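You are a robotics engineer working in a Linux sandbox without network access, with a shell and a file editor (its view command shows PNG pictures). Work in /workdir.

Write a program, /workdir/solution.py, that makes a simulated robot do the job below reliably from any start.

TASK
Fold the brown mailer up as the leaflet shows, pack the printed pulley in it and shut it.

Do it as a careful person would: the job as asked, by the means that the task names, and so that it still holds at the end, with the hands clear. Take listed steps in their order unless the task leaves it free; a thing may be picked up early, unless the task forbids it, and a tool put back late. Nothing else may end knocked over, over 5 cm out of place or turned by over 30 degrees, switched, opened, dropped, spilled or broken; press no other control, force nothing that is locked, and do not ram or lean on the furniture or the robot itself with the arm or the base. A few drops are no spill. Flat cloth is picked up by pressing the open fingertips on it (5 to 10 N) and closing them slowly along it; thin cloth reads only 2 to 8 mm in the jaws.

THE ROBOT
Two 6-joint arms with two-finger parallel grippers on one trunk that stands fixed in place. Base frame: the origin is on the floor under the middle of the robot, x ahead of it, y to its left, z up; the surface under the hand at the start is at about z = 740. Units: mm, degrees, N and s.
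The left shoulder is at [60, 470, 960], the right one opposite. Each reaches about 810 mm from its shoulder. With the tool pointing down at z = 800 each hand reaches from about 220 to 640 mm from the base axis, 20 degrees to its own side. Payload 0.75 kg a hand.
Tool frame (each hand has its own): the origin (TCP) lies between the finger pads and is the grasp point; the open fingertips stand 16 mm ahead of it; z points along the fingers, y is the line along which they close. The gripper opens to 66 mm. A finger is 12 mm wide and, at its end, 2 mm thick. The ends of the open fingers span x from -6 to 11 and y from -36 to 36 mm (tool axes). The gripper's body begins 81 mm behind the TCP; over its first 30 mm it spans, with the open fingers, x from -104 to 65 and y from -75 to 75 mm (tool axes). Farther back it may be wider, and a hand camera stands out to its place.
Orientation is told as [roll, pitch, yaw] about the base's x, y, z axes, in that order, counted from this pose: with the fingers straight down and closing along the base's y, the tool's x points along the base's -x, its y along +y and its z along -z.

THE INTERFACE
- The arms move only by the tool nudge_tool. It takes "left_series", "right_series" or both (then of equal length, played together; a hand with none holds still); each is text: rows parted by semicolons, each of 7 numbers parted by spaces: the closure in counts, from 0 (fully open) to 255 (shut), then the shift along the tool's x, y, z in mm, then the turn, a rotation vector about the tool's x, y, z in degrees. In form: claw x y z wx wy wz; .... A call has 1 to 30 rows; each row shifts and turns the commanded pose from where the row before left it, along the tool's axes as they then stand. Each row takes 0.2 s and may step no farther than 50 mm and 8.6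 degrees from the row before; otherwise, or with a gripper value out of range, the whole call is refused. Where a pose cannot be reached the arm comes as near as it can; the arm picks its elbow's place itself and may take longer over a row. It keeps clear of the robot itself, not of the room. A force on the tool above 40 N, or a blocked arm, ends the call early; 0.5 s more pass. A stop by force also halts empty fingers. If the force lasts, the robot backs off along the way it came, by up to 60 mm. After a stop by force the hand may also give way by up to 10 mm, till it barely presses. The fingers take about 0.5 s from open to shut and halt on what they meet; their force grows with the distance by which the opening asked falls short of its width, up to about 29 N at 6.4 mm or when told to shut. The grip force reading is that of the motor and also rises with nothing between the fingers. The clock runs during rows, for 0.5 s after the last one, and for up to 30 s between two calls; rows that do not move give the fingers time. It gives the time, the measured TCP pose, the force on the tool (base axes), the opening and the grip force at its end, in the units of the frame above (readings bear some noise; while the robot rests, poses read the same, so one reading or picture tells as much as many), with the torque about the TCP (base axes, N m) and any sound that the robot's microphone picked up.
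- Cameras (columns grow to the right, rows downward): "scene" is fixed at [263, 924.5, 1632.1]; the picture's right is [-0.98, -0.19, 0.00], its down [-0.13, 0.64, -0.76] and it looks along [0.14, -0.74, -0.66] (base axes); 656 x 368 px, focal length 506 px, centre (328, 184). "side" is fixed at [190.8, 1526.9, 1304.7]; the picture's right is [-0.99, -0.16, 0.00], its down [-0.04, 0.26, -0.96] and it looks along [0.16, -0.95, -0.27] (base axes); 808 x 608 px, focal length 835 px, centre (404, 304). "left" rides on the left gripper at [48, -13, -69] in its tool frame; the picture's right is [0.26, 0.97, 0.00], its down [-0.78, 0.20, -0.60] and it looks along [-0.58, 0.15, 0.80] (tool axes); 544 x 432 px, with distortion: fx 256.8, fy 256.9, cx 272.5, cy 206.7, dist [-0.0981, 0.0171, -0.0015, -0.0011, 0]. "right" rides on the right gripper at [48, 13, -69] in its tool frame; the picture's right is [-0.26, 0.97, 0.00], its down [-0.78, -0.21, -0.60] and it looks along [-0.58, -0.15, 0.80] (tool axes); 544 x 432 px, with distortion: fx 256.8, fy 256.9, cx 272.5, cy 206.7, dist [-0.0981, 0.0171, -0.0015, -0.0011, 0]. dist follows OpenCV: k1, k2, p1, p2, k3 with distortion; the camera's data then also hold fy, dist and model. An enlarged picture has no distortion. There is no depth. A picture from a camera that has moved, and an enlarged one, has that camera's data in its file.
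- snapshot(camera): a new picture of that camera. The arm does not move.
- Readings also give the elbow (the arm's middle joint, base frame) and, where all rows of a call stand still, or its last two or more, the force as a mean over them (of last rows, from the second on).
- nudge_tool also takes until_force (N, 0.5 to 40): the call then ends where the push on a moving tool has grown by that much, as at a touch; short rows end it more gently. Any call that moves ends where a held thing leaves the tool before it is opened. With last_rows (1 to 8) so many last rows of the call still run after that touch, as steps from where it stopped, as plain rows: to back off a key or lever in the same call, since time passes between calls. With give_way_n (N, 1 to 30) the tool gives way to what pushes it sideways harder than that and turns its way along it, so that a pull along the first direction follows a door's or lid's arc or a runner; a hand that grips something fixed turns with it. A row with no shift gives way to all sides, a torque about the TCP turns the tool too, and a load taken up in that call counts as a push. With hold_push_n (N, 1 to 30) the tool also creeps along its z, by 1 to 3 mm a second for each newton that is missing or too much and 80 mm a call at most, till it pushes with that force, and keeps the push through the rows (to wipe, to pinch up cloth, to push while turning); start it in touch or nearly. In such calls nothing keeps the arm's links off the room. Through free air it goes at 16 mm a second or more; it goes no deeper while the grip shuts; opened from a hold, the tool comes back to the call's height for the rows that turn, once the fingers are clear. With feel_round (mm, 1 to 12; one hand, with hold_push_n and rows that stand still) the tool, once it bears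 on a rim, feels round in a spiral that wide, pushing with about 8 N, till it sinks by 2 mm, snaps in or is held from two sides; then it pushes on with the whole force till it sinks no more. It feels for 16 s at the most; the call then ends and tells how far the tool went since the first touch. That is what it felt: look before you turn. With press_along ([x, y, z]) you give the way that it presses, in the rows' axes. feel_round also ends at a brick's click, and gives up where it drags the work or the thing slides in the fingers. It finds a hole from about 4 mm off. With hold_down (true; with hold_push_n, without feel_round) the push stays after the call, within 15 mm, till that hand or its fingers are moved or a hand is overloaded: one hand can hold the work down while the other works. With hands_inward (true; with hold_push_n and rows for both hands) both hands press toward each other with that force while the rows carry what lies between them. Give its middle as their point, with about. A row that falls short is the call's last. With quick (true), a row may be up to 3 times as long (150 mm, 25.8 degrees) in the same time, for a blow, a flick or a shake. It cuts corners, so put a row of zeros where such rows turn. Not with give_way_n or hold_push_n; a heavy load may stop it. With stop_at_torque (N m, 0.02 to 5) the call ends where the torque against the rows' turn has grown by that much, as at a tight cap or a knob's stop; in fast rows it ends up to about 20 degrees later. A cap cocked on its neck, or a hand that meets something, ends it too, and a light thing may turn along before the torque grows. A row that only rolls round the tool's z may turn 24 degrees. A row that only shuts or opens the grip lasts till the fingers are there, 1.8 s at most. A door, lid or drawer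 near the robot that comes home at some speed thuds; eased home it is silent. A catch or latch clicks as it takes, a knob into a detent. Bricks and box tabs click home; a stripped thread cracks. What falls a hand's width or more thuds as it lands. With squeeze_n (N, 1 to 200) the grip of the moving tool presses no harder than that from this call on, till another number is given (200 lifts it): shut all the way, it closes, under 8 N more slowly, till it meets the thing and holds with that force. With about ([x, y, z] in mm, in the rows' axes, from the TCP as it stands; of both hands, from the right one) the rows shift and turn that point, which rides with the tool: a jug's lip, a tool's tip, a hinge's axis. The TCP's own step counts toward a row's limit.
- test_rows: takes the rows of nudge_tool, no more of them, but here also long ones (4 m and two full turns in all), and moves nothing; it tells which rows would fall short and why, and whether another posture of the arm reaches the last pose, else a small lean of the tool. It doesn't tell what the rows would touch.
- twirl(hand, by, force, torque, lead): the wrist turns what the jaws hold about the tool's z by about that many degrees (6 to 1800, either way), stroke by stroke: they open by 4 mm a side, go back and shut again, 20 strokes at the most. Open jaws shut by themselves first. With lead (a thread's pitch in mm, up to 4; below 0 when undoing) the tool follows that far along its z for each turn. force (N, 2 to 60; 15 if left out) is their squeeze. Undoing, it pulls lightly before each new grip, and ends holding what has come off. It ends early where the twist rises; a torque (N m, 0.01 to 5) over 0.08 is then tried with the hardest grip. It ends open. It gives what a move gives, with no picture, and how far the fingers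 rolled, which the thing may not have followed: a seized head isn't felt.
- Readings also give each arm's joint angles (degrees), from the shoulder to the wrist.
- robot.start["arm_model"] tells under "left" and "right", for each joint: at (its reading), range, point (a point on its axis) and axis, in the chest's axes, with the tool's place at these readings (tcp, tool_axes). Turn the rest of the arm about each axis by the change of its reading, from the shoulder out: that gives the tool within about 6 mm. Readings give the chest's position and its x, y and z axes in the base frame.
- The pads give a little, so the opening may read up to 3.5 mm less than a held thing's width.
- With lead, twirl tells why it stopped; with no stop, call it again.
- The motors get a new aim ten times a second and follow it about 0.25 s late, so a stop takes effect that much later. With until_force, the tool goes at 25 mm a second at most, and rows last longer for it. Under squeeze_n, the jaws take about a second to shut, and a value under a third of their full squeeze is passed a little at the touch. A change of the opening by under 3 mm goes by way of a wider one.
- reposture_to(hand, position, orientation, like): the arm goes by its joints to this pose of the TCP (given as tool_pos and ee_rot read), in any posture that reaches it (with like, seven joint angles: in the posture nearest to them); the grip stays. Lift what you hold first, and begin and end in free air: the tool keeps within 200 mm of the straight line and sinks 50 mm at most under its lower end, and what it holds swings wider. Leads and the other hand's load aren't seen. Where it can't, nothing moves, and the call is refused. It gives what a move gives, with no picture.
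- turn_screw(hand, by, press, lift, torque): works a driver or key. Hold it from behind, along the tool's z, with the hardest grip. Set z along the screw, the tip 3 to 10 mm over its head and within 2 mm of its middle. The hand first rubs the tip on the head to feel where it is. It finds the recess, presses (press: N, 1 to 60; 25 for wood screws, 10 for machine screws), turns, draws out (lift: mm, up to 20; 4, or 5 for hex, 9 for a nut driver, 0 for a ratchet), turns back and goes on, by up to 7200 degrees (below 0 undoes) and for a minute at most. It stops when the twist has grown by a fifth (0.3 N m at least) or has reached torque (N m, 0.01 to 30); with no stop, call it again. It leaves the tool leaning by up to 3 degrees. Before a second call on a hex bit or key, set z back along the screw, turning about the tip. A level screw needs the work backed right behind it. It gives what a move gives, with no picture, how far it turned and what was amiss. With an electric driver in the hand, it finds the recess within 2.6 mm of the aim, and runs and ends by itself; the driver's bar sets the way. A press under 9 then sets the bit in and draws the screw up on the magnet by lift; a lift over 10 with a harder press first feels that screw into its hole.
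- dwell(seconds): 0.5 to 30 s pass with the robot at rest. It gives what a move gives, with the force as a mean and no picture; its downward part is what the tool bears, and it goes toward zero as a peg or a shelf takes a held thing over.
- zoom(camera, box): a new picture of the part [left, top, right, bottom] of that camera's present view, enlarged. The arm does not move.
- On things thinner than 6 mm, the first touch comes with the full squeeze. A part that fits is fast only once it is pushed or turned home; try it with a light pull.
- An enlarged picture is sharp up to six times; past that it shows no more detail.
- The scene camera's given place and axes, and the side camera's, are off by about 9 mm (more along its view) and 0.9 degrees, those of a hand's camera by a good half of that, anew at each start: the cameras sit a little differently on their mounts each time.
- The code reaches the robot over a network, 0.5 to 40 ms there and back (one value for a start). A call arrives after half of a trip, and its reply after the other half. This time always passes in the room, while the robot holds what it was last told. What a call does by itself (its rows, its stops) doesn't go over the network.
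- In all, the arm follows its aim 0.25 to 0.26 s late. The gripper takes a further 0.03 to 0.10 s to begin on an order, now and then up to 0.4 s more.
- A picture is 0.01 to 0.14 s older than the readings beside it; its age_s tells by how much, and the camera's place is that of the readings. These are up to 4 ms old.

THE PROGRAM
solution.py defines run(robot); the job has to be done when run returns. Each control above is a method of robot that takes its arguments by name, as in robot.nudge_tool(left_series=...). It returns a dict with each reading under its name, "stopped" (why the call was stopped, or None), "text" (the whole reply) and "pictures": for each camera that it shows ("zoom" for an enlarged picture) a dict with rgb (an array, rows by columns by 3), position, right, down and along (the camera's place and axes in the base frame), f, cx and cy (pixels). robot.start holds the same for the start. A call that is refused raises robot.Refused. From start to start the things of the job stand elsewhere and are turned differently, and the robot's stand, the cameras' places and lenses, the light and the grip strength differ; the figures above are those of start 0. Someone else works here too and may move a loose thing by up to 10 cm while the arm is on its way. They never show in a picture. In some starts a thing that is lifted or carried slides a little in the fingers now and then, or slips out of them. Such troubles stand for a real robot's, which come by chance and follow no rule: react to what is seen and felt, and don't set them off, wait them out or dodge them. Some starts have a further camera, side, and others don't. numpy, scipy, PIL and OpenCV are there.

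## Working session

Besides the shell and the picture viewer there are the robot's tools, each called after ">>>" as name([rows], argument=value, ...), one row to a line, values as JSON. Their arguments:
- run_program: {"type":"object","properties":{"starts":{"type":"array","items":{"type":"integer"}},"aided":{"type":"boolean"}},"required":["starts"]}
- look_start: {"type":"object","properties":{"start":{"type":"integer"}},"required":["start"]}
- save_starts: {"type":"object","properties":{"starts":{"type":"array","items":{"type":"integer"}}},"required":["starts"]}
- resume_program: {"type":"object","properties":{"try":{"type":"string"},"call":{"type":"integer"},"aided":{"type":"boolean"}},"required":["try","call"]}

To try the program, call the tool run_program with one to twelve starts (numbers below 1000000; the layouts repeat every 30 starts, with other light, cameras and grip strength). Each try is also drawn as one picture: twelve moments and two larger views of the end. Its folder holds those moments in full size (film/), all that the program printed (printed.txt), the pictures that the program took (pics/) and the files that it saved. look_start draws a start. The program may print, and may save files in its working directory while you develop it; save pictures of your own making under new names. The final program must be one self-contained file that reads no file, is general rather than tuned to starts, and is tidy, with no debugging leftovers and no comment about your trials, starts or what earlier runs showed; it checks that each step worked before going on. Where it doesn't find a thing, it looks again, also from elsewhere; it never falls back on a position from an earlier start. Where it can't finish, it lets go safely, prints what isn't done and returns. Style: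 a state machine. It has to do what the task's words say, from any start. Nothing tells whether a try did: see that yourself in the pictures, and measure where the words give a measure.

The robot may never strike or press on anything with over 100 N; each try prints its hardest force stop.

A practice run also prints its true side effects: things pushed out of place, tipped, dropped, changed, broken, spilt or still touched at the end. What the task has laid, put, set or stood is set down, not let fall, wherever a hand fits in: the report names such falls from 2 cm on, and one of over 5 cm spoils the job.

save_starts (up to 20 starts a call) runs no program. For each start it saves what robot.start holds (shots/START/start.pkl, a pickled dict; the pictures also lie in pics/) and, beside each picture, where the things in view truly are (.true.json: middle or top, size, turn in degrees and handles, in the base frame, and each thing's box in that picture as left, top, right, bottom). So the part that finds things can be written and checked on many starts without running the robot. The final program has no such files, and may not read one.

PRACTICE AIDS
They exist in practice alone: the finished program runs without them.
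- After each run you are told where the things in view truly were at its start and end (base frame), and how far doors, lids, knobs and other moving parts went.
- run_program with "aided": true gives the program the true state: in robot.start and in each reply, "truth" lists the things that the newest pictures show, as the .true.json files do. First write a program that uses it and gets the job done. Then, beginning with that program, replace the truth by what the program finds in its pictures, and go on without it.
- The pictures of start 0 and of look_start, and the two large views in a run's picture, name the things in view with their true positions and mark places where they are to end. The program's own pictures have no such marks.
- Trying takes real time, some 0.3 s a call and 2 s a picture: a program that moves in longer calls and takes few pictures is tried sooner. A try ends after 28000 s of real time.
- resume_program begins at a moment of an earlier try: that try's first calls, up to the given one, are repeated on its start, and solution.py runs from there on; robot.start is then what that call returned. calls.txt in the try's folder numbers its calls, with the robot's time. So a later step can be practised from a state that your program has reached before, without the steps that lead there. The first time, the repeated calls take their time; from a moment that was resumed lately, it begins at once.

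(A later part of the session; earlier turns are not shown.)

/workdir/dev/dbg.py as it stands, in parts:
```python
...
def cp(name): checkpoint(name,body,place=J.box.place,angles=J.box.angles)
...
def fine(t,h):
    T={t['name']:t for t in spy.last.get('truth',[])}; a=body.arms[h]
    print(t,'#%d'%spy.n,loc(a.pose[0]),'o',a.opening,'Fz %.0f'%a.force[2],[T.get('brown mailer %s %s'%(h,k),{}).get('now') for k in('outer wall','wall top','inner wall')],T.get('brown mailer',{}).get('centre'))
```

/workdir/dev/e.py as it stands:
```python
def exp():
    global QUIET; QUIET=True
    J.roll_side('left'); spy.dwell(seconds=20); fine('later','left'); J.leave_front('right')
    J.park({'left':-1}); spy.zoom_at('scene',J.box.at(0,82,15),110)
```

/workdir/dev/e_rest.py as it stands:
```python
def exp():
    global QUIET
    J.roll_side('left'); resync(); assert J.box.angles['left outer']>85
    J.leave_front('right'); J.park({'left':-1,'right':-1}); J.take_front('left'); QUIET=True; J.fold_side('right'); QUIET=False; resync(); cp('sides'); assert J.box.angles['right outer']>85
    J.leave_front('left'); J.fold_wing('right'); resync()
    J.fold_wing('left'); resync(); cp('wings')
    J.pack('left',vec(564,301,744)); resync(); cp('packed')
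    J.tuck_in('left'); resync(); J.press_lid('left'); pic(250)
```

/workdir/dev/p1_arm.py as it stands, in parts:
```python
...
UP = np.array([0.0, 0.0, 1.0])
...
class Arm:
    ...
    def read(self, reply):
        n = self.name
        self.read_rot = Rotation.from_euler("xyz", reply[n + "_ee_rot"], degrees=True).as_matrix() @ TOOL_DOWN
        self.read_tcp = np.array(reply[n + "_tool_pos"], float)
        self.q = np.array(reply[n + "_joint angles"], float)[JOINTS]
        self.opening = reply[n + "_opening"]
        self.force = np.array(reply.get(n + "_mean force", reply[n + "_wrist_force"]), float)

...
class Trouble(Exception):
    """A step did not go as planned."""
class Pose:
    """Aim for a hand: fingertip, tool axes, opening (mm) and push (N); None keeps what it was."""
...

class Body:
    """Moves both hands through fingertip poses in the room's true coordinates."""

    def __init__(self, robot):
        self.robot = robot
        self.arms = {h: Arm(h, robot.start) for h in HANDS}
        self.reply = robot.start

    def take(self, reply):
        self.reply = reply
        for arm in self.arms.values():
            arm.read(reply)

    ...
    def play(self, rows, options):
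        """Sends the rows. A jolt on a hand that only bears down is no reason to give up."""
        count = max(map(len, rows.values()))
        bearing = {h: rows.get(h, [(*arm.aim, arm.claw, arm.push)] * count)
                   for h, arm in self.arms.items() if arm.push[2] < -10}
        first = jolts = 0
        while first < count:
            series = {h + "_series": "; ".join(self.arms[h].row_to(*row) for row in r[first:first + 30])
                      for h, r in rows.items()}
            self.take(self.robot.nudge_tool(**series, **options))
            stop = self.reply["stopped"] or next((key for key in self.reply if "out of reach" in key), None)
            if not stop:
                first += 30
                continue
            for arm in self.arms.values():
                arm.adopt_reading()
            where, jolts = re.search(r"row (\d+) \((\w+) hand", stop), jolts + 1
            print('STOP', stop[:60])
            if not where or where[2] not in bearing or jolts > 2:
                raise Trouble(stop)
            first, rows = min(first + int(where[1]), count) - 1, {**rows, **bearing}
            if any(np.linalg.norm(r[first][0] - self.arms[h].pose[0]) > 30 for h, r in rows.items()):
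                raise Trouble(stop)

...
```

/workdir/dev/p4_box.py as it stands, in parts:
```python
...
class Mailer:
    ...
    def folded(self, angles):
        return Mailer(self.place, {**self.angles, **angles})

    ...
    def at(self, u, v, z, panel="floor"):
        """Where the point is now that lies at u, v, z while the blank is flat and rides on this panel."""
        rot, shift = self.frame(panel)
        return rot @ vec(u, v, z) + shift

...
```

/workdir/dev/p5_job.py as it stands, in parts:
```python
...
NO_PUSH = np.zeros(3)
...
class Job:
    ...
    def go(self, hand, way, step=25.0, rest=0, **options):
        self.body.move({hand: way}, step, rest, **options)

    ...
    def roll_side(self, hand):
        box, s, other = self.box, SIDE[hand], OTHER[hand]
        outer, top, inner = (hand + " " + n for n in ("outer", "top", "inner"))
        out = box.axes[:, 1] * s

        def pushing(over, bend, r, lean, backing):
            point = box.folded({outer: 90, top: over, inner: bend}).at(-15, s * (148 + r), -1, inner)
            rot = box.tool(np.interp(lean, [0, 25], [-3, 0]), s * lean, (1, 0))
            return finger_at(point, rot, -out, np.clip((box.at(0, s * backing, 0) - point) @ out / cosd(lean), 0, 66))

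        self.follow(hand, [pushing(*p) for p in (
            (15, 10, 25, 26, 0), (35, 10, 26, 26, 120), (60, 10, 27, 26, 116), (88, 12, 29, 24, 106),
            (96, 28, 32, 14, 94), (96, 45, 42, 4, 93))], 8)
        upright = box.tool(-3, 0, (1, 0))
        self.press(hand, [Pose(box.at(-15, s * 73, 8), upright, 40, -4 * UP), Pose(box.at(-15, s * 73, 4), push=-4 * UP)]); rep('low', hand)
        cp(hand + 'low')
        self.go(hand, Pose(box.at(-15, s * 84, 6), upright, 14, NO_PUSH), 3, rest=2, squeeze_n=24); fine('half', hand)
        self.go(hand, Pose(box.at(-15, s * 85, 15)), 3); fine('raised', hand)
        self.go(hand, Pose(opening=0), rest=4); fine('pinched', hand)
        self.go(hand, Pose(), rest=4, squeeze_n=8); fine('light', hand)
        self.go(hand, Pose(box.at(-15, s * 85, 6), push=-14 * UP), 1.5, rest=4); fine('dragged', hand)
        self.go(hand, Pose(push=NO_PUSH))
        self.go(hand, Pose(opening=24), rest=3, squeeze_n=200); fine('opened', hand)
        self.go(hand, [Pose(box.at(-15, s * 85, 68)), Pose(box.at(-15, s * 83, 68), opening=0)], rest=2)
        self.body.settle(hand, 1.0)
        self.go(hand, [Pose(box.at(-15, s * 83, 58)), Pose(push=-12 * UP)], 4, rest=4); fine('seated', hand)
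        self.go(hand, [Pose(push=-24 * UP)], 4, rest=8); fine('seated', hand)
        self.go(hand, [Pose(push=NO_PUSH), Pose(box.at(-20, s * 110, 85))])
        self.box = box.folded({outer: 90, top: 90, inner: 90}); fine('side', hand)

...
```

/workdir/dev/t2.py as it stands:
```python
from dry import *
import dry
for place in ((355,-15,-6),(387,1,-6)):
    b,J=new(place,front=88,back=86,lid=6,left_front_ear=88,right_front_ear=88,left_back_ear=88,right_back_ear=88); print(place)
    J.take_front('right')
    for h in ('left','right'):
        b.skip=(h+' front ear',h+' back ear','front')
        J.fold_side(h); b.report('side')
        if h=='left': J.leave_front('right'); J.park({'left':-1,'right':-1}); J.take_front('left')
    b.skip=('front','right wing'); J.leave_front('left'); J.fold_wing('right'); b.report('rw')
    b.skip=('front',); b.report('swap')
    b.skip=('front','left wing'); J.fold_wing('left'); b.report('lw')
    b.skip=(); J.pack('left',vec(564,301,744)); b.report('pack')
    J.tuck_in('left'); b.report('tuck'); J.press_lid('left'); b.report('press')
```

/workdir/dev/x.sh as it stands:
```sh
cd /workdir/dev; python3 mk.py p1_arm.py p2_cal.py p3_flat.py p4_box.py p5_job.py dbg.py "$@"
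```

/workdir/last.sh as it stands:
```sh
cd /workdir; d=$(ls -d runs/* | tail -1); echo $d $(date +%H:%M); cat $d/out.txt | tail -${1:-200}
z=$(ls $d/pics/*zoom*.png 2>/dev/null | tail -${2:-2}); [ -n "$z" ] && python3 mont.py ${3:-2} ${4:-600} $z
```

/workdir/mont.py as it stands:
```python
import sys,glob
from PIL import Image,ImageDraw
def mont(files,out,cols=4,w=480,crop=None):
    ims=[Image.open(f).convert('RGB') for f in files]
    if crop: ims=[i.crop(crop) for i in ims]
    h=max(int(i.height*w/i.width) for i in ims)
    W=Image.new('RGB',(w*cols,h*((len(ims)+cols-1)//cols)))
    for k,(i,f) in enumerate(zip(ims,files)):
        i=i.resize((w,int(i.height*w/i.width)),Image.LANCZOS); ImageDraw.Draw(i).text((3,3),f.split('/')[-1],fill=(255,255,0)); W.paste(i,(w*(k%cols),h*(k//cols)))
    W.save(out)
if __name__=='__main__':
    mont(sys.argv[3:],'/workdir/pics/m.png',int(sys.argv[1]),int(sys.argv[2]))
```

>>> resume_program(try="032_start1", call=192, aided=true)

```text
start 1: the program ran to its end; ended at 394 s after 10 calls; force stops 0; side effects: po box is still touched; po box front is still touched; po box left side is still touched; picture: runs/037_start1/film.png
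truly, at the start (base frame, mm): brown mailer middle [393.0, 18.0, 741.0], turned -96.0 degrees; printed pulley middle [562.0, 301.0, 756.0], turned 72.0 degrees; brown mailer inside top [397.0, 17.0, 743.0], turned -96.0 degrees; brown mailer right front ear middle [304.0, -83.0, 741.0], turned to -0.0 degrees (shut 90.0, open 0.0); brown mailer right outer wall middle [382.0, -97.0, 741.0], turned to -0.0 degrees (shut 90.0, open 0.0); brown mailer right wall top middle [379.0, -127.0, 741.0], turned to 0.0 degrees (shut 90.0, open 0.0); brown mailer right inner wall middle [376.0, -156.0, 741.0], turned to 0.0 degrees (shut 90.0, open 0.0); brown mailer front wall middle [313.0, 25.0, 741.0], turned to 0.0 degrees (shut 90.0, open 0.0); brown mailer right back ear middle [461.0, -98.0, 741.0], turned to 0.0 degrees (shut 90.0, open 0.0); brown mailer back wall middle [473.0, 10.0, 741.0], turned to -0.0 degrees (shut 90.0, open 0.0); brown mailer left inner wall middle [410.0, 191.0, 741.0], turned to 0.0 degrees (shut 90.0, open 0.0); brown mailer left wall top middle [407.0, 162.0, 741.0], turned to 0.0 degrees (shut 90.0, open 0.0); brown mailer left front ear middle [325.0, 133.0, 741.0], turned to -0.0 degrees (shut 90.0, open 0.0); brown mailer left outer wall middle [404.0, 132.0, 741.0], turned to -0.0 degrees (shut 90.0, open 0.0); brown mailer right lid wing middle [543.0, -94.0, 741.0], turned to 0.0 degrees (shut 90.0, open 0.0); brown mailer lid middle [552.0, 2.0, 741.0], turned to -0.0 degrees (shut 90.0, open 0.0)
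truly, at the end (base frame, mm): brown mailer middle [383.0, 1.0, 741.0], turned -97.0 degrees; printed pulley middle [562.0, 301.0, 756.0], turned 72.0 degrees; brown mailer inside top [387.0, 1.0, 743.0], turned -97.0 degrees; brown mailer left front ear middle [363.0, 89.0, 766.0], turned to 89.5 degrees (shut 90.0, open 0.0); brown mailer left outer wall middle [393.0, 89.0, 768.0], turned to 89.5 degrees (shut 90.0, open 0.0); brown mailer left inner wall middle [392.0, 81.0, 771.0], turned to 105.4 degrees (shut 90.0, open 0.0); brown mailer left wall top middle [393.0, 86.0, 796.0], turned to 70.0 degrees (shut 90.0, open 0.0); brown mailer right front ear middle [343.0, -81.0, 766.0], turned to 85.8 degrees (shut 90.0, open 0.0); brown mailer left back ear middle [425.0, 82.0, 768.0], turned to 89.4 degrees (shut 90.0, open 0.0); brown mailer front wall middle [329.0, 8.0, 768.0], turned to 90.4 degrees (shut 90.0, open 0.0); brown mailer right outer wall middle [369.0, -113.0, 742.0], turned to 0.8 degrees (shut 90.0, open 0.0); brown mailer right back ear middle [405.0, -91.0, 768.0], turned to 79.3 degrees (shut 90.0, open 0.0); brown mailer back wall middle [438.0, -5.0, 768.0], turned to 86.3 degrees (shut 90.0, open 0.0); brown mailer left lid wing middle [448.0, 91.0, 848.0], turned to 1.4 degrees (shut 90.0, open 0.0); brown mailer right wall top middle [366.0, -143.0, 742.0], turned to 0.6 degrees (shut 90.0, open 0.0); brown mailer right lid wing middle [426.0, -101.0, 848.0], turned to 0.5 degrees (shut 90.0, open 0.0)
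truly, parts that move: brown mailer right front ear turns from 90 (shut) to 0 (open) degrees: -0 at the start, -0 to 85.8 on the way, 85.8 at the end; brown mailer right outer wall turns from 90 (shut) to 0 (open) degrees: -0 at the start, -0 to 0.9 on the way, 0.8 at the end; brown mailer right wall top turns from 90 (shut) to 0 (open) degrees: 0 at the start, 0 to 0.6 on the way, 0.6 at the end; brown mailer right inner wall turns from 90 (shut) to 0 (open) degrees: 0 at the start, 0 to 0 on the way, 0 at the end; brown mailer front wall turns from 90 (shut) to 0 (open) degrees: 0 at the start, 0 to 90.4 on the way, 90.4 at the end; brown mailer right back ear turns from 90 (shut) to 0 (open) degrees: 0 at the start, 0 to 79.3 on the way, 79.3 at the end; brown mailer back wall turns from 90 (shut) to 0 (open) degrees: -0 at the start, -0 to 86.4 on the way, 86.3 at the end; brown mailer left inner wall turns from 90 (shut) to 0 (open) degrees: 0 at the start, 0 to 105.4 on the way, 105.4 at the end
```

```bash
sh /workdir/last.sh 200 1 1 700
```

```text
runs/037_start1 18:35
low #199 L [-14 73 2.4] lag [-0.6 0.0 1.6] box 383,1,-7 t0 F=90 B=86 lid=6 lfe=89 rfe=86 lbe=89 rbe=79 lo=88 lt=98 li=47
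CHECKPOINT leftlow 199
STOP stopped in row 6 (left hand): the held thing left the tool; 
   self.play({h: r + r[-1:] * rest for h, r in rows.items()}, options)
    ~~~~~~~~~^^^^^^^^^^^^^^^^^^^^^^^^^^^^^^^^^^^^^^^^^^^^^^^^^^^^^^^^^^
  File "solution.py", line 287, in play
    raise Trouble(stop)
<run_path>.Trouble: stopped in row 6 (left hand): the held thing left the tool; the commanded pose is now the measured one

fail #200 L [-14 86 2.6] lag [0.0 0.0 0.0] R [-57 -43 30] lag [0.0 0.0 0.0] lt=70 li=105
CHECKPOINT end 202
```

```bash
cd /workdir/dev && python3 - <<'E'
s=open('p1_arm.py').read()
s=s.replace('''            if not where or where[2] not in bearing or jolts > 2:
                raise Trouble(stop)''','''            if not where or jolts > 2 or not (self.arms[where[2]].opening > 1 if "left the tool" in stop else where[2] in bearing):
                raise Trouble(stop)''')
open('p1_arm.py','w').write(s)
E
sh x.sh e.py ../runs/032_start1/cp_leftup.pkl
```

```text
resume at call 192
```

>>> resume_program(try="032_start1", call=192, aided=true)

```text
start 1: the program ran to its end; ended at 451 s after 30 calls; force stops 0; side effects: po tray was pushed out of place; po box left side is still touched; po box left inner is still touched; picture: runs/038_start1/film.png
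truly, at the start (base frame, mm): brown mailer middle [393.0, 18.0, 741.0], turned -96.0 degrees; printed pulley middle [562.0, 301.0, 756.0], turned 72.0 degrees; brown mailer inside top [397.0, 17.0, 743.0], turned -96.0 degrees; brown mailer right front ear middle [304.0, -83.0, 741.0], turned to -0.0 degrees (shut 90.0, open 0.0); brown mailer right outer wall middle [382.0, -97.0, 741.0], turned to -0.0 degrees (shut 90.0, open 0.0); brown mailer right wall top middle [379.0, -127.0, 741.0], turned to 0.0 degrees (shut 90.0, open 0.0); brown mailer right inner wall middle [376.0, -156.0, 741.0], turned to 0.0 degrees (shut 90.0, open 0.0); brown mailer front wall middle [313.0, 25.0, 741.0], turned to 0.0 degrees (shut 90.0, open 0.0); brown mailer right back ear middle [461.0, -98.0, 741.0], turned to 0.0 degrees (shut 90.0, open 0.0); brown mailer back wall middle [473.0, 10.0, 741.0], turned to -0.0 degrees (shut 90.0, open 0.0); brown mailer left inner wall middle [410.0, 191.0, 741.0], turned to 0.0 degrees (shut 90.0, open 0.0); brown mailer left wall top middle [407.0, 162.0, 741.0], turned to 0.0 degrees (shut 90.0, open 0.0); brown mailer left front ear middle [325.0, 133.0, 741.0], turned to -0.0 degrees (shut 90.0, open 0.0); brown mailer left outer wall middle [404.0, 132.0, 741.0], turned to -0.0 degrees (shut 90.0, open 0.0); brown mailer right lid wing middle [543.0, -94.0, 741.0], turned to 0.0 degrees (shut 90.0, open 0.0); brown mailer lid middle [552.0, 2.0, 741.0], turned to -0.0 degrees (shut 90.0, open 0.0)
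truly, at the end (base frame, mm): brown mailer middle [409.0, 288.0, 770.0], turned 82.0 degrees; printed pulley middle [352.0, 424.0, 756.0], turned 76.0 degrees; brown mailer inside top [405.0, 288.0, 771.0], turned 82.0 degrees; brown mailer left wall top middle [389.0, 212.0, 832.0], turned to 81.6 degrees (shut 90.0, open 0.0); brown mailer left inner wall middle [393.0, 211.0, 806.0], turned to 98.8 degrees (shut 90.0, open 0.0); brown mailer left front ear middle [423.0, 204.0, 808.0], turned to 90.0 degrees (shut 90.0, open 0.0); brown mailer left outer wall middle [393.0, 205.0, 806.0], turned to 90.5 degrees (shut 90.0, open 0.0); brown mailer left lid wing middle [326.0, 214.0, 876.0], turned to 1.3 degrees (shut 90.0, open 0.0); brown mailer front wall middle [458.0, 285.0, 804.0], turned to 90.5 degrees (shut 90.0, open 0.0); brown mailer back wall middle [351.0, 298.0, 787.0], turned to 86.1 degrees (shut 90.0, open 0.0); brown mailer lid middle [339.0, 309.0, 864.0], turned to 6.0 degrees (shut 90.0, open 0.0); brown mailer tuck flap middle [331.0, 318.0, 938.0], turned to -0.0 degrees (shut 90.0, open 0.0); brown mailer right front ear middle [451.0, 380.0, 789.0], turned to 66.1 degrees (shut 90.0, open 0.0); brown mailer right back ear middle [386.0, 383.0, 781.0], turned to 79.2 degrees (shut 90.0, open 0.0); brown mailer right lid wing middle [353.0, 403.0, 854.0], turned to 0.4 degrees (shut 90.0, open 0.0); order tray middle [382.0, 388.0, 745.0], turned 92.0 degrees
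truly, parts that move: brown mailer right front ear turns from 90 (shut) to 0 (open) degrees: -0 at the start, -0 to 85.8 on the way, 66.1 at the end; brown mailer right outer wall turns from 90 (shut) to 0 (open) degrees: -0 at the start, -0 to 8.3 on the way, 0.8 at the end; brown mailer right wall top turns from 90 (shut) to 0 (open) degrees: 0 at the start, 0 to 1.3 on the way, 1.2 at the end; brown mailer right inner wall turns from 90 (shut) to 0 (open) degrees: 0 at the start, 0 to 1 on the way, 1 at the end; brown mailer front wall turns from 90 (shut) to 0 (open) degrees: 0 at the start, 0 to 90.5 on the way, 90.5 at the end; brown mailer right back ear turns from 90 (shut) to 0 (open) degrees: 0 at the start, 0 to 79.3 on the way, 79.2 at the end; brown mailer back wall turns from 90 (shut) to 0 (open) degrees: -0 at the start, -0 to 86.4 on the way, 86.1 at the end; brown mailer left inner wall turns from 90 (shut) to 0 (open) degrees: 0 at the start, 0 to 101 on the way, 98.8 at the end
```

```bash
sh /workdir/last.sh 200 1 1 700
```

```text
runs/038_start1 18:39
low #199 L [-14 73 2.5] lag [-1.1 0.2 1.5] box 382,2,-7 t0 F=90 B=86 lid=6 lfe=89 rfe=86 lbe=89 rbe=79 lo=88 lt=97 li=46
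CHECKPOINT leftlow 199
STOP stopped in row 6 (left hand): the held thing left the tool; 
half #201 [-15 85 3] o 14.0 Fz -2 [89.6, 78.8, 100.3] [383.0, 1.0, 742.0]
raised #202 [-18 86 9] o 14.0 Fz -4 [89.5, 79.2, 99.9] [383.0, 1.0, 742.0]
  # 203 heard click, click
  # 203 heard: click, click
pinched #203 [-19 87 9] o 8.4 Fz -1 [89.8, 79.9, 100.5] [382.0, 1.0, 742.0]
light #204 [-19 87 9] o 8.7 Fz 0 [89.7, 79.9, 100.5] [382.0, 1.0, 742.0]
dragged #205 [-18 86 2.3] o 9.0 Fz 17 [89.7, 81.7, 98.7] [382.0, 0.0, 741.0]
opened #207 [-17 90 2.6] o 23.5 Fz 5 [89.5, 81.7, 97.4] [383.0, -1.0, 741.0]
seated #213 [-18 85 51] o 8.7 Fz 2 [89.6, 81.8, 98.6] [383.0, 0.0, 743.0]
seated #214 [-20 86 47] o 8.7 Fz 12 [89.6, 81.9, 98.5] [382.0, 0.0, 741.0]
side #215 [-30 92 81] o 9.8 Fz -11 [89.5, 80.4, 98.7] [378.0, 17.0, 761.0]
later #216 [-30 92 81] o 9.8 Fz -11 [89.5, 80.3, 98.9] [377.0, 20.0, 763.0]
CHECKPOINT end 222
```

```bash
cd /workdir/dev && python3 - <<'E'
s=open('p5_job.py').read()
a=s.index("        cp(hand + 'low')"); b=s.index("        self.box = box.folded({outer: 90, top: 90, inner: 90})")
s=s[:a]+'''        cp(hand + 'low')
        self.body.clicks = 0
        for attempt in range(3):
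            self.go(hand, Pose(box.at(-15, s * 84, 6), upright, 14, NO_PUSH), 3, rest=2, squeeze_n=24); fine('half', hand)
            self.go(hand, Pose(box.at(-15, s * 85, 16)), 3)
            self.go(hand, Pose(opening=0), rest=4); fine('pinched', hand)
            self.go(hand, Pose(), rest=3, squeeze_n=8)
            self.go(hand, [Pose(box.at(-15, s * 85, 6), push=-14 * UP), Pose(), Pose(), Pose(push=NO_PUSH)], 1.5); fine('dragged', hand)
            if self.body.clicks >= 2:
                break
        self.go(hand, Pose(opening=36), rest=3, squeeze_n=200)
        self.go(hand, [Pose(box.at(-15, s * 85, 80)), Pose(), Pose(box.at(-20, s * 110, 85))], 15)
'''+s[b:]
open('p5_job.py','w').write(s)
s=open('p1_arm.py').read()
s=s.replace('''        self.reply = reply
''','''        self.reply = reply
        self.clicks += str(reply.get("heard")).count("click")
''').replace('''class Body:
    """Moves both hands through fingertip poses in the room's true coordinates."""
''','''class Body:
    """Moves both hands through fingertip poses in the room's true coordinates."""

    clicks = 0
''')
open('p1_arm.py','w').write(s)
E
cp e_rest.py e.py; sed -i 's/global QUIET$/global QUIET; QUIET=True/' e.py; python3 t2.py | head -3; sh x.sh e.py ../runs/032_start1/cp_leftup.pkl
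```

```text
(355, -15, -6)
== side rows 192 | hands 21 rail cam press:36; R>front 0 tip grip:111
== side rows 249 | hands 21 cam rail press:36; L>left top 5 finger grip:111
resume at call 192
```

>>> resume_program(try="032_start1", call=192, aided=true)

```text
start 1: the program ran to its end; ended at 675 s after 167 calls; force stops 0; side effects: po box lid is still touched; picture: runs/039_start1/film.png
truly, at the start (base frame, mm): brown mailer middle [393.0, 18.0, 741.0], turned -96.0 degrees; printed pulley middle [562.0, 301.0, 756.0], turned 72.0 degrees; brown mailer inside top [397.0, 17.0, 743.0], turned -96.0 degrees; brown mailer right front ear middle [304.0, -83.0, 741.0], turned to -0.0 degrees (shut 90.0, open 0.0); brown mailer right outer wall middle [382.0, -97.0, 741.0], turned to -0.0 degrees (shut 90.0, open 0.0); brown mailer right wall top middle [379.0, -127.0, 741.0], turned to 0.0 degrees (shut 90.0, open 0.0); brown mailer right inner wall middle [376.0, -156.0, 741.0], turned to 0.0 degrees (shut 90.0, open 0.0); brown mailer front wall middle [313.0, 25.0, 741.0], turned to 0.0 degrees (shut 90.0, open 0.0); brown mailer right back ear middle [461.0, -98.0, 741.0], turned to 0.0 degrees (shut 90.0, open 0.0); brown mailer back wall middle [473.0, 10.0, 741.0], turned to -0.0 degrees (shut 90.0, open 0.0); brown mailer left inner wall middle [410.0, 191.0, 741.0], turned to 0.0 degrees (shut 90.0, open 0.0); brown mailer left wall top middle [407.0, 162.0, 741.0], turned to 0.0 degrees (shut 90.0, open 0.0); brown mailer left front ear middle [325.0, 133.0, 741.0], turned to -0.0 degrees (shut 90.0, open 0.0); brown mailer left outer wall middle [404.0, 132.0, 741.0], turned to -0.0 degrees (shut 90.0, open 0.0); brown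 mailer right lid wing middle [543.0, -94.0, 741.0], turned to 0.0 degrees (shut 90.0, open 0.0); brown mailer lid middle [552.0, 2.0, 741.0], turned to -0.0 degrees (shut 90.0, open 0.0)
truly, at the end (base frame, mm): brown mailer middle [490.0, -35.0, 811.0], turned -115.0 degrees; printed pulley middle [449.0, 4.0, 752.0], turned 159.0 degrees; brown mailer inside top [486.0, -33.0, 811.0], turned -115.0 degrees; brown mailer back wall middle [433.0, -8.0, 809.0], turned to 82.6 degrees (shut 90.0, open 0.0); brown mailer lid middle [373.0, 19.0, 785.0], turned to -57.4 degrees (shut 90.0, open 0.0); brown mailer right lid wing middle [342.0, -48.0, 766.0], turned to 99.7 degrees (shut 90.0, open 0.0); brown mailer right back ear middle [417.0, -94.0, 799.0], turned to 89.9 degrees (shut 90.0, open 0.0); brown mailer left lid wing middle [404.0, 86.0, 766.0], turned to 99.8 degrees (shut 90.0, open 0.0); brown mailer left back ear middle [488.0, 60.0, 799.0], turned to 89.9 degrees (shut 90.0, open 0.0); brown mailer right inner wall middle [446.0, -104.0, 785.0], turned to 98.5 degrees (shut 90.0, open 0.0); brown mailer right wall top middle [436.0, -104.0, 762.0], turned to 80.6 degrees (shut 90.0, open 0.0); brown mailer right outer wall middle [444.0, -111.0, 787.0], turned to 89.5 degrees (shut 90.0, open 0.0); brown mailer left inner wall middle [514.0, 44.0, 785.0], turned to 98.4 degrees (shut 90.0, open 0.0); brown mailer tuck flap middle [306.0, 50.0, 774.0], turned to 19.4 degrees (shut 90.0, open 0.0); brown mailer left wall top middle [507.0, 51.0, 762.0], turned to 80.7 degrees (shut 90.0, open 0.0); brown mailer left outer wall middle [518.0, 50.0, 787.0], turned to 89.5 degrees (shut 90.0, open 0.0)
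truly, parts that move: brown mailer right front ear turns from 90 (shut) to 0 (open) degrees: -0 at the start, -0 to 90 on the way, 89.5 at the end; brown mailer right outer wall turns from 90 (shut) to 0 (open) degrees: -0 at the start, -0 to 90.5 on the way, 89.5 at the end; brown mailer right wall top turns from 90 (shut) to 0 (open) degrees: 0 at the start, 0 to 97.9 on the way, 80.6 at the end; brown mailer right inner wall turns from 90 (shut) to 0 (open) degrees: 0 at the start, 0 to 110.9 on the way, 98.5 at the end; brown mailer front wall turns from 90 (shut) to 0 (open) degrees: 0 at the start, 0 to 90.3 on the way, 90.3 at the end; brown mailer right back ear turns from 90 (shut) to 0 (open) degrees: 0 at the start, 0 to 90.6 on the way, 89.9 at the end; brown mailer back wall turns from 90 (shut) to 0 (open) degrees: -0 at the start, -0 to 89.1 on the way, 82.6 at the end; brown mailer left inner wall turns from 90 (shut) to 0 (open) degrees: 0 at the start, 0 to 110.2 on the way, 98.4 at the end
```

```bash
sh /workdir/last.sh 200 12 4 400
```

```text
runs/039_start1 18:57
low #199 L [-16 73 2.0] lag [0.7 0.5 2.0] box 383,1,-7 t0 F=90 B=87 lid=6 lfe=90 rfe=86 lbe=90 rbe=79 lo=90 lt=98 li=46
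CHECKPOINT leftlow 199
STOP stopped in row 6 (left hand): the held thing left the tool; 
half #201 [-15 84 3] o 14.3 Fz -2 [89.5, 70.1, 105.1] [383.0, 1.0, 742.0]
pinched #203 [-19 86 10] o 8.4 Fz -0 [90.0, 69.8, 110.2] [382.0, 0.0, 742.0]
  # 205 heard click, click
  # 205 heard: click, click
dragged #205 [-19 86 2.2] o 9.0 Fz 6 [89.8, 80.9, 99.5] [382.0, 0.0, 741.0]
side #207 [-21 111 80] o 36.1 Fz -1 [89.5, 80.7, 98.4] [383.0, -2.0, 741.0]
grip 2.5 #219 L [-53 47 35] lag [-1.5 0.4 -2.5] box 384,-3,-6 t0 lt=81 li=98
tilted #221 L [-54 48 48] lag [-0.4 -0.7 0.0] R [-12 -223 10] lag [0.4 0.7 0.1] box 384,-2,-6 t1 
down #225 L [-50 53 36] lag [-4 -6 -4] R [-9 -196 6] lag [-3 6 2.0] box 388,4,-6 t0 ro=4 rt=5 ri=5
CHECKPOINT rightup 231
low #238 R [-18 -75 3] lag [2.9 1.6 0.7] box 384,-5,-5 t0 rfe=89 rbe=89 ro=89 rt=98 ri=51
CHECKPOINT rightlow 238
STOP stopped in row 6 (right hand): the held thing left the tool;
half #240 [-16 -84 4] o 14.3 Fz -2 [89.5, 70.3, 105.2] [384.0, -4.0, 742.0]
pinched #242 [-17 -87 12] o 8.4 Fz -1 [90.0, 69.1, 110.9] [384.0, -4.0, 742.0]
  # 244 heard click, click
  # 244 heard: click, click
dragged #244 [-16 -86 4] o 9.0 Fz 4 [89.9, 80.9, 99.5] [384.0, -4.0, 741.0]
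side #246 [-20 -110 82] o 36.1 Fz -2 [89.5, 80.7, 98.4] [385.0, -1.0, 742.0]
CHECKPOINT sides 246
grip 2 #265 R [64 -109 128] lag [-0.9 -0.9 -1.3] box 384,-1,-5 t0 lid=-0 rt=81
CHECKPOINT rightwinggrip 265
30 #266 R [48 -104 130] lag [-1.2 -1.3 -2.0] box 385,0,-5 t0 rw=30
60 #267 R [35 -92 132] lag [-0.0 -2.1 -3] box 384,0,-5 t0 ri=98 rw=59
90 #268 R [30 -75 131] lag [1.0 -2.0 -1.6] rw=89
120 #269 R [31 -58 130] lag [2.4 -2.5 -1.8] box 383,0,-5 t0 rw=119
140 #270 R [35 -49 130] lag [3 -2.8 -2.5] box 383,-1,-6 t0 lid=2 flap=-5 rw=138
155 #271 R [41 -46 128] lag [3.0 -1.2 -1.2] box 381,-1,-7 t0 flap=-11 rw=150
165 #272 R [48 -46 129] lag [1.3 -0.1 -1.6] box 380,-1,-7 t0 lid=-2 rw=158
right wing #279 L [-26 88 72] lag [-0.7 -2.7 2.5] R [-19 -149 165] lag [-1.0 -0.8 0.3] box 383,1,-6 t0 lid=2 flap=-1 rw=94
grip 2.2 #295 L [60 111 125] lag [2.0 -1.0 2.1] 
CHECKPOINT leftwinggrip 295
30 #296 L [46 106 126] lag [-0.5 -0.9 1.8] lw=29
60 #297 L [33 95 127] lag [0.0 -1.8 1.2] lw=59
90 #298 L [29 79 128] lag [-0.1 -2.0 0.6] box 382,1,-6 t0 lw=89
120 #299 L [30 63 127] lag [1.0 -2.1 0.6] box 382,1,-5 t1 ro=90 lw=119
140 #300 L [36 54 127] lag [0.2 -2.1 0.3] box 382,1,-6 t1 lid=4 flap=-9 lw=138
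155 #301 L [42 51 127] lag [0.7 -4 -0.2] box 381,2,-5 t1 lid=2 flap=-14 lw=150
165 #302 L [48 51 126] lag [0.2 -6 1.3] box 381,1,-5 t0 lid=-1 flap=-12 lw=155
left wing #309 L [-19 151 163] lag [-0.5 -1.4 1.8] R [-25 -86 74] lag [-2.5 0.7 0.7] box 383,0,-6 t0 lid=2 flap=-1 lw=92
CHECKPOINT wings 309
pulley 46.8 #321 L [148 322 18] lag [-0.2 0.7 0.3] 
over 46.8 #323 L [10 2.7 38] lag [0.3 -2.7 1.8] 
packed #328 L [-33 2.4 83] lag [1.2 -2.4 7] 
CHECKPOINT packed 328
grip 2 #336 L [64 60 183] lag [0.7 0.1 2.1] 
CHECKPOINT flapgrip 336
(91.2, 30) #337 L [42 59 182] lag [0.7 0.9 -0.3] box 405,-3,-6 t2 lid=16 flap=15 F=88
(97.2, 60) #338 L [20 59 167] lag [1.3 1.1 1.1] lid=20 flap=46 B=89
(115, 85) #339 L [-12 59 137] lag [1.7 1.1 2.4] box 461,-9,-7 t27 F=90 lid=37
(135, 100) #340 L [-33 61 102] lag [2.3 -0.6 5] box 522,-13,-6 t94 lid=13 flap=38
(147, 108) #341 L [-37 61 84] lag [1.1 -0.6 1.9] box 507,-12,-6 t113 
(153, 108) #344 L [-40 61 72] lag [1.0 -1.3 4] box 496,-11,-6 t121 F=-31
(160, 104) #345 L [-44 61 60] lag [1.5 -1.3 3] box 488,-10,-6 t124 F=-35
CHECKPOINT tucked 347
let go #348 L [-44 61 60] lag [1.8 -0.7 4] box 492,-35,-9 t116 flap=26 F=-26 B=-155
out #349 L [-43 126 62] lag [0.8 -1.0 1.6] box 484,-28,-17 t116 
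f[-0.3 -0.4 -11] #351 L [-67 -1.9 29] lag [-9 1.9 -19] box 492,-36,-25 t169 B=84 lid=-93 flap=19
f[2.8 -3 -23] #352 L [-66 -4 29] lag [-13 4 -31] box 492,-38,-25 t169 
f[4 -4 -29] #353 L [-63 -10 28] lag [-18 10 -41] box 492,-44,-24 t169 rw=105
f[3 -2.7 -28] #354 L [-63 -14 27] lag [-19 14 -46] box 490,-48,-23 t171 lid=-89 rw=135
f[2.7 -2.1 -27] #355 L [-63 -15 27] lag [-19 15 -46] 
shut #357 L [-84 -2.7 47] lag [0.7 2.7 1.9] box 490,-35,-25 t157 lid=-57 lw=100 rw=100
CHECKPOINT end 359
```

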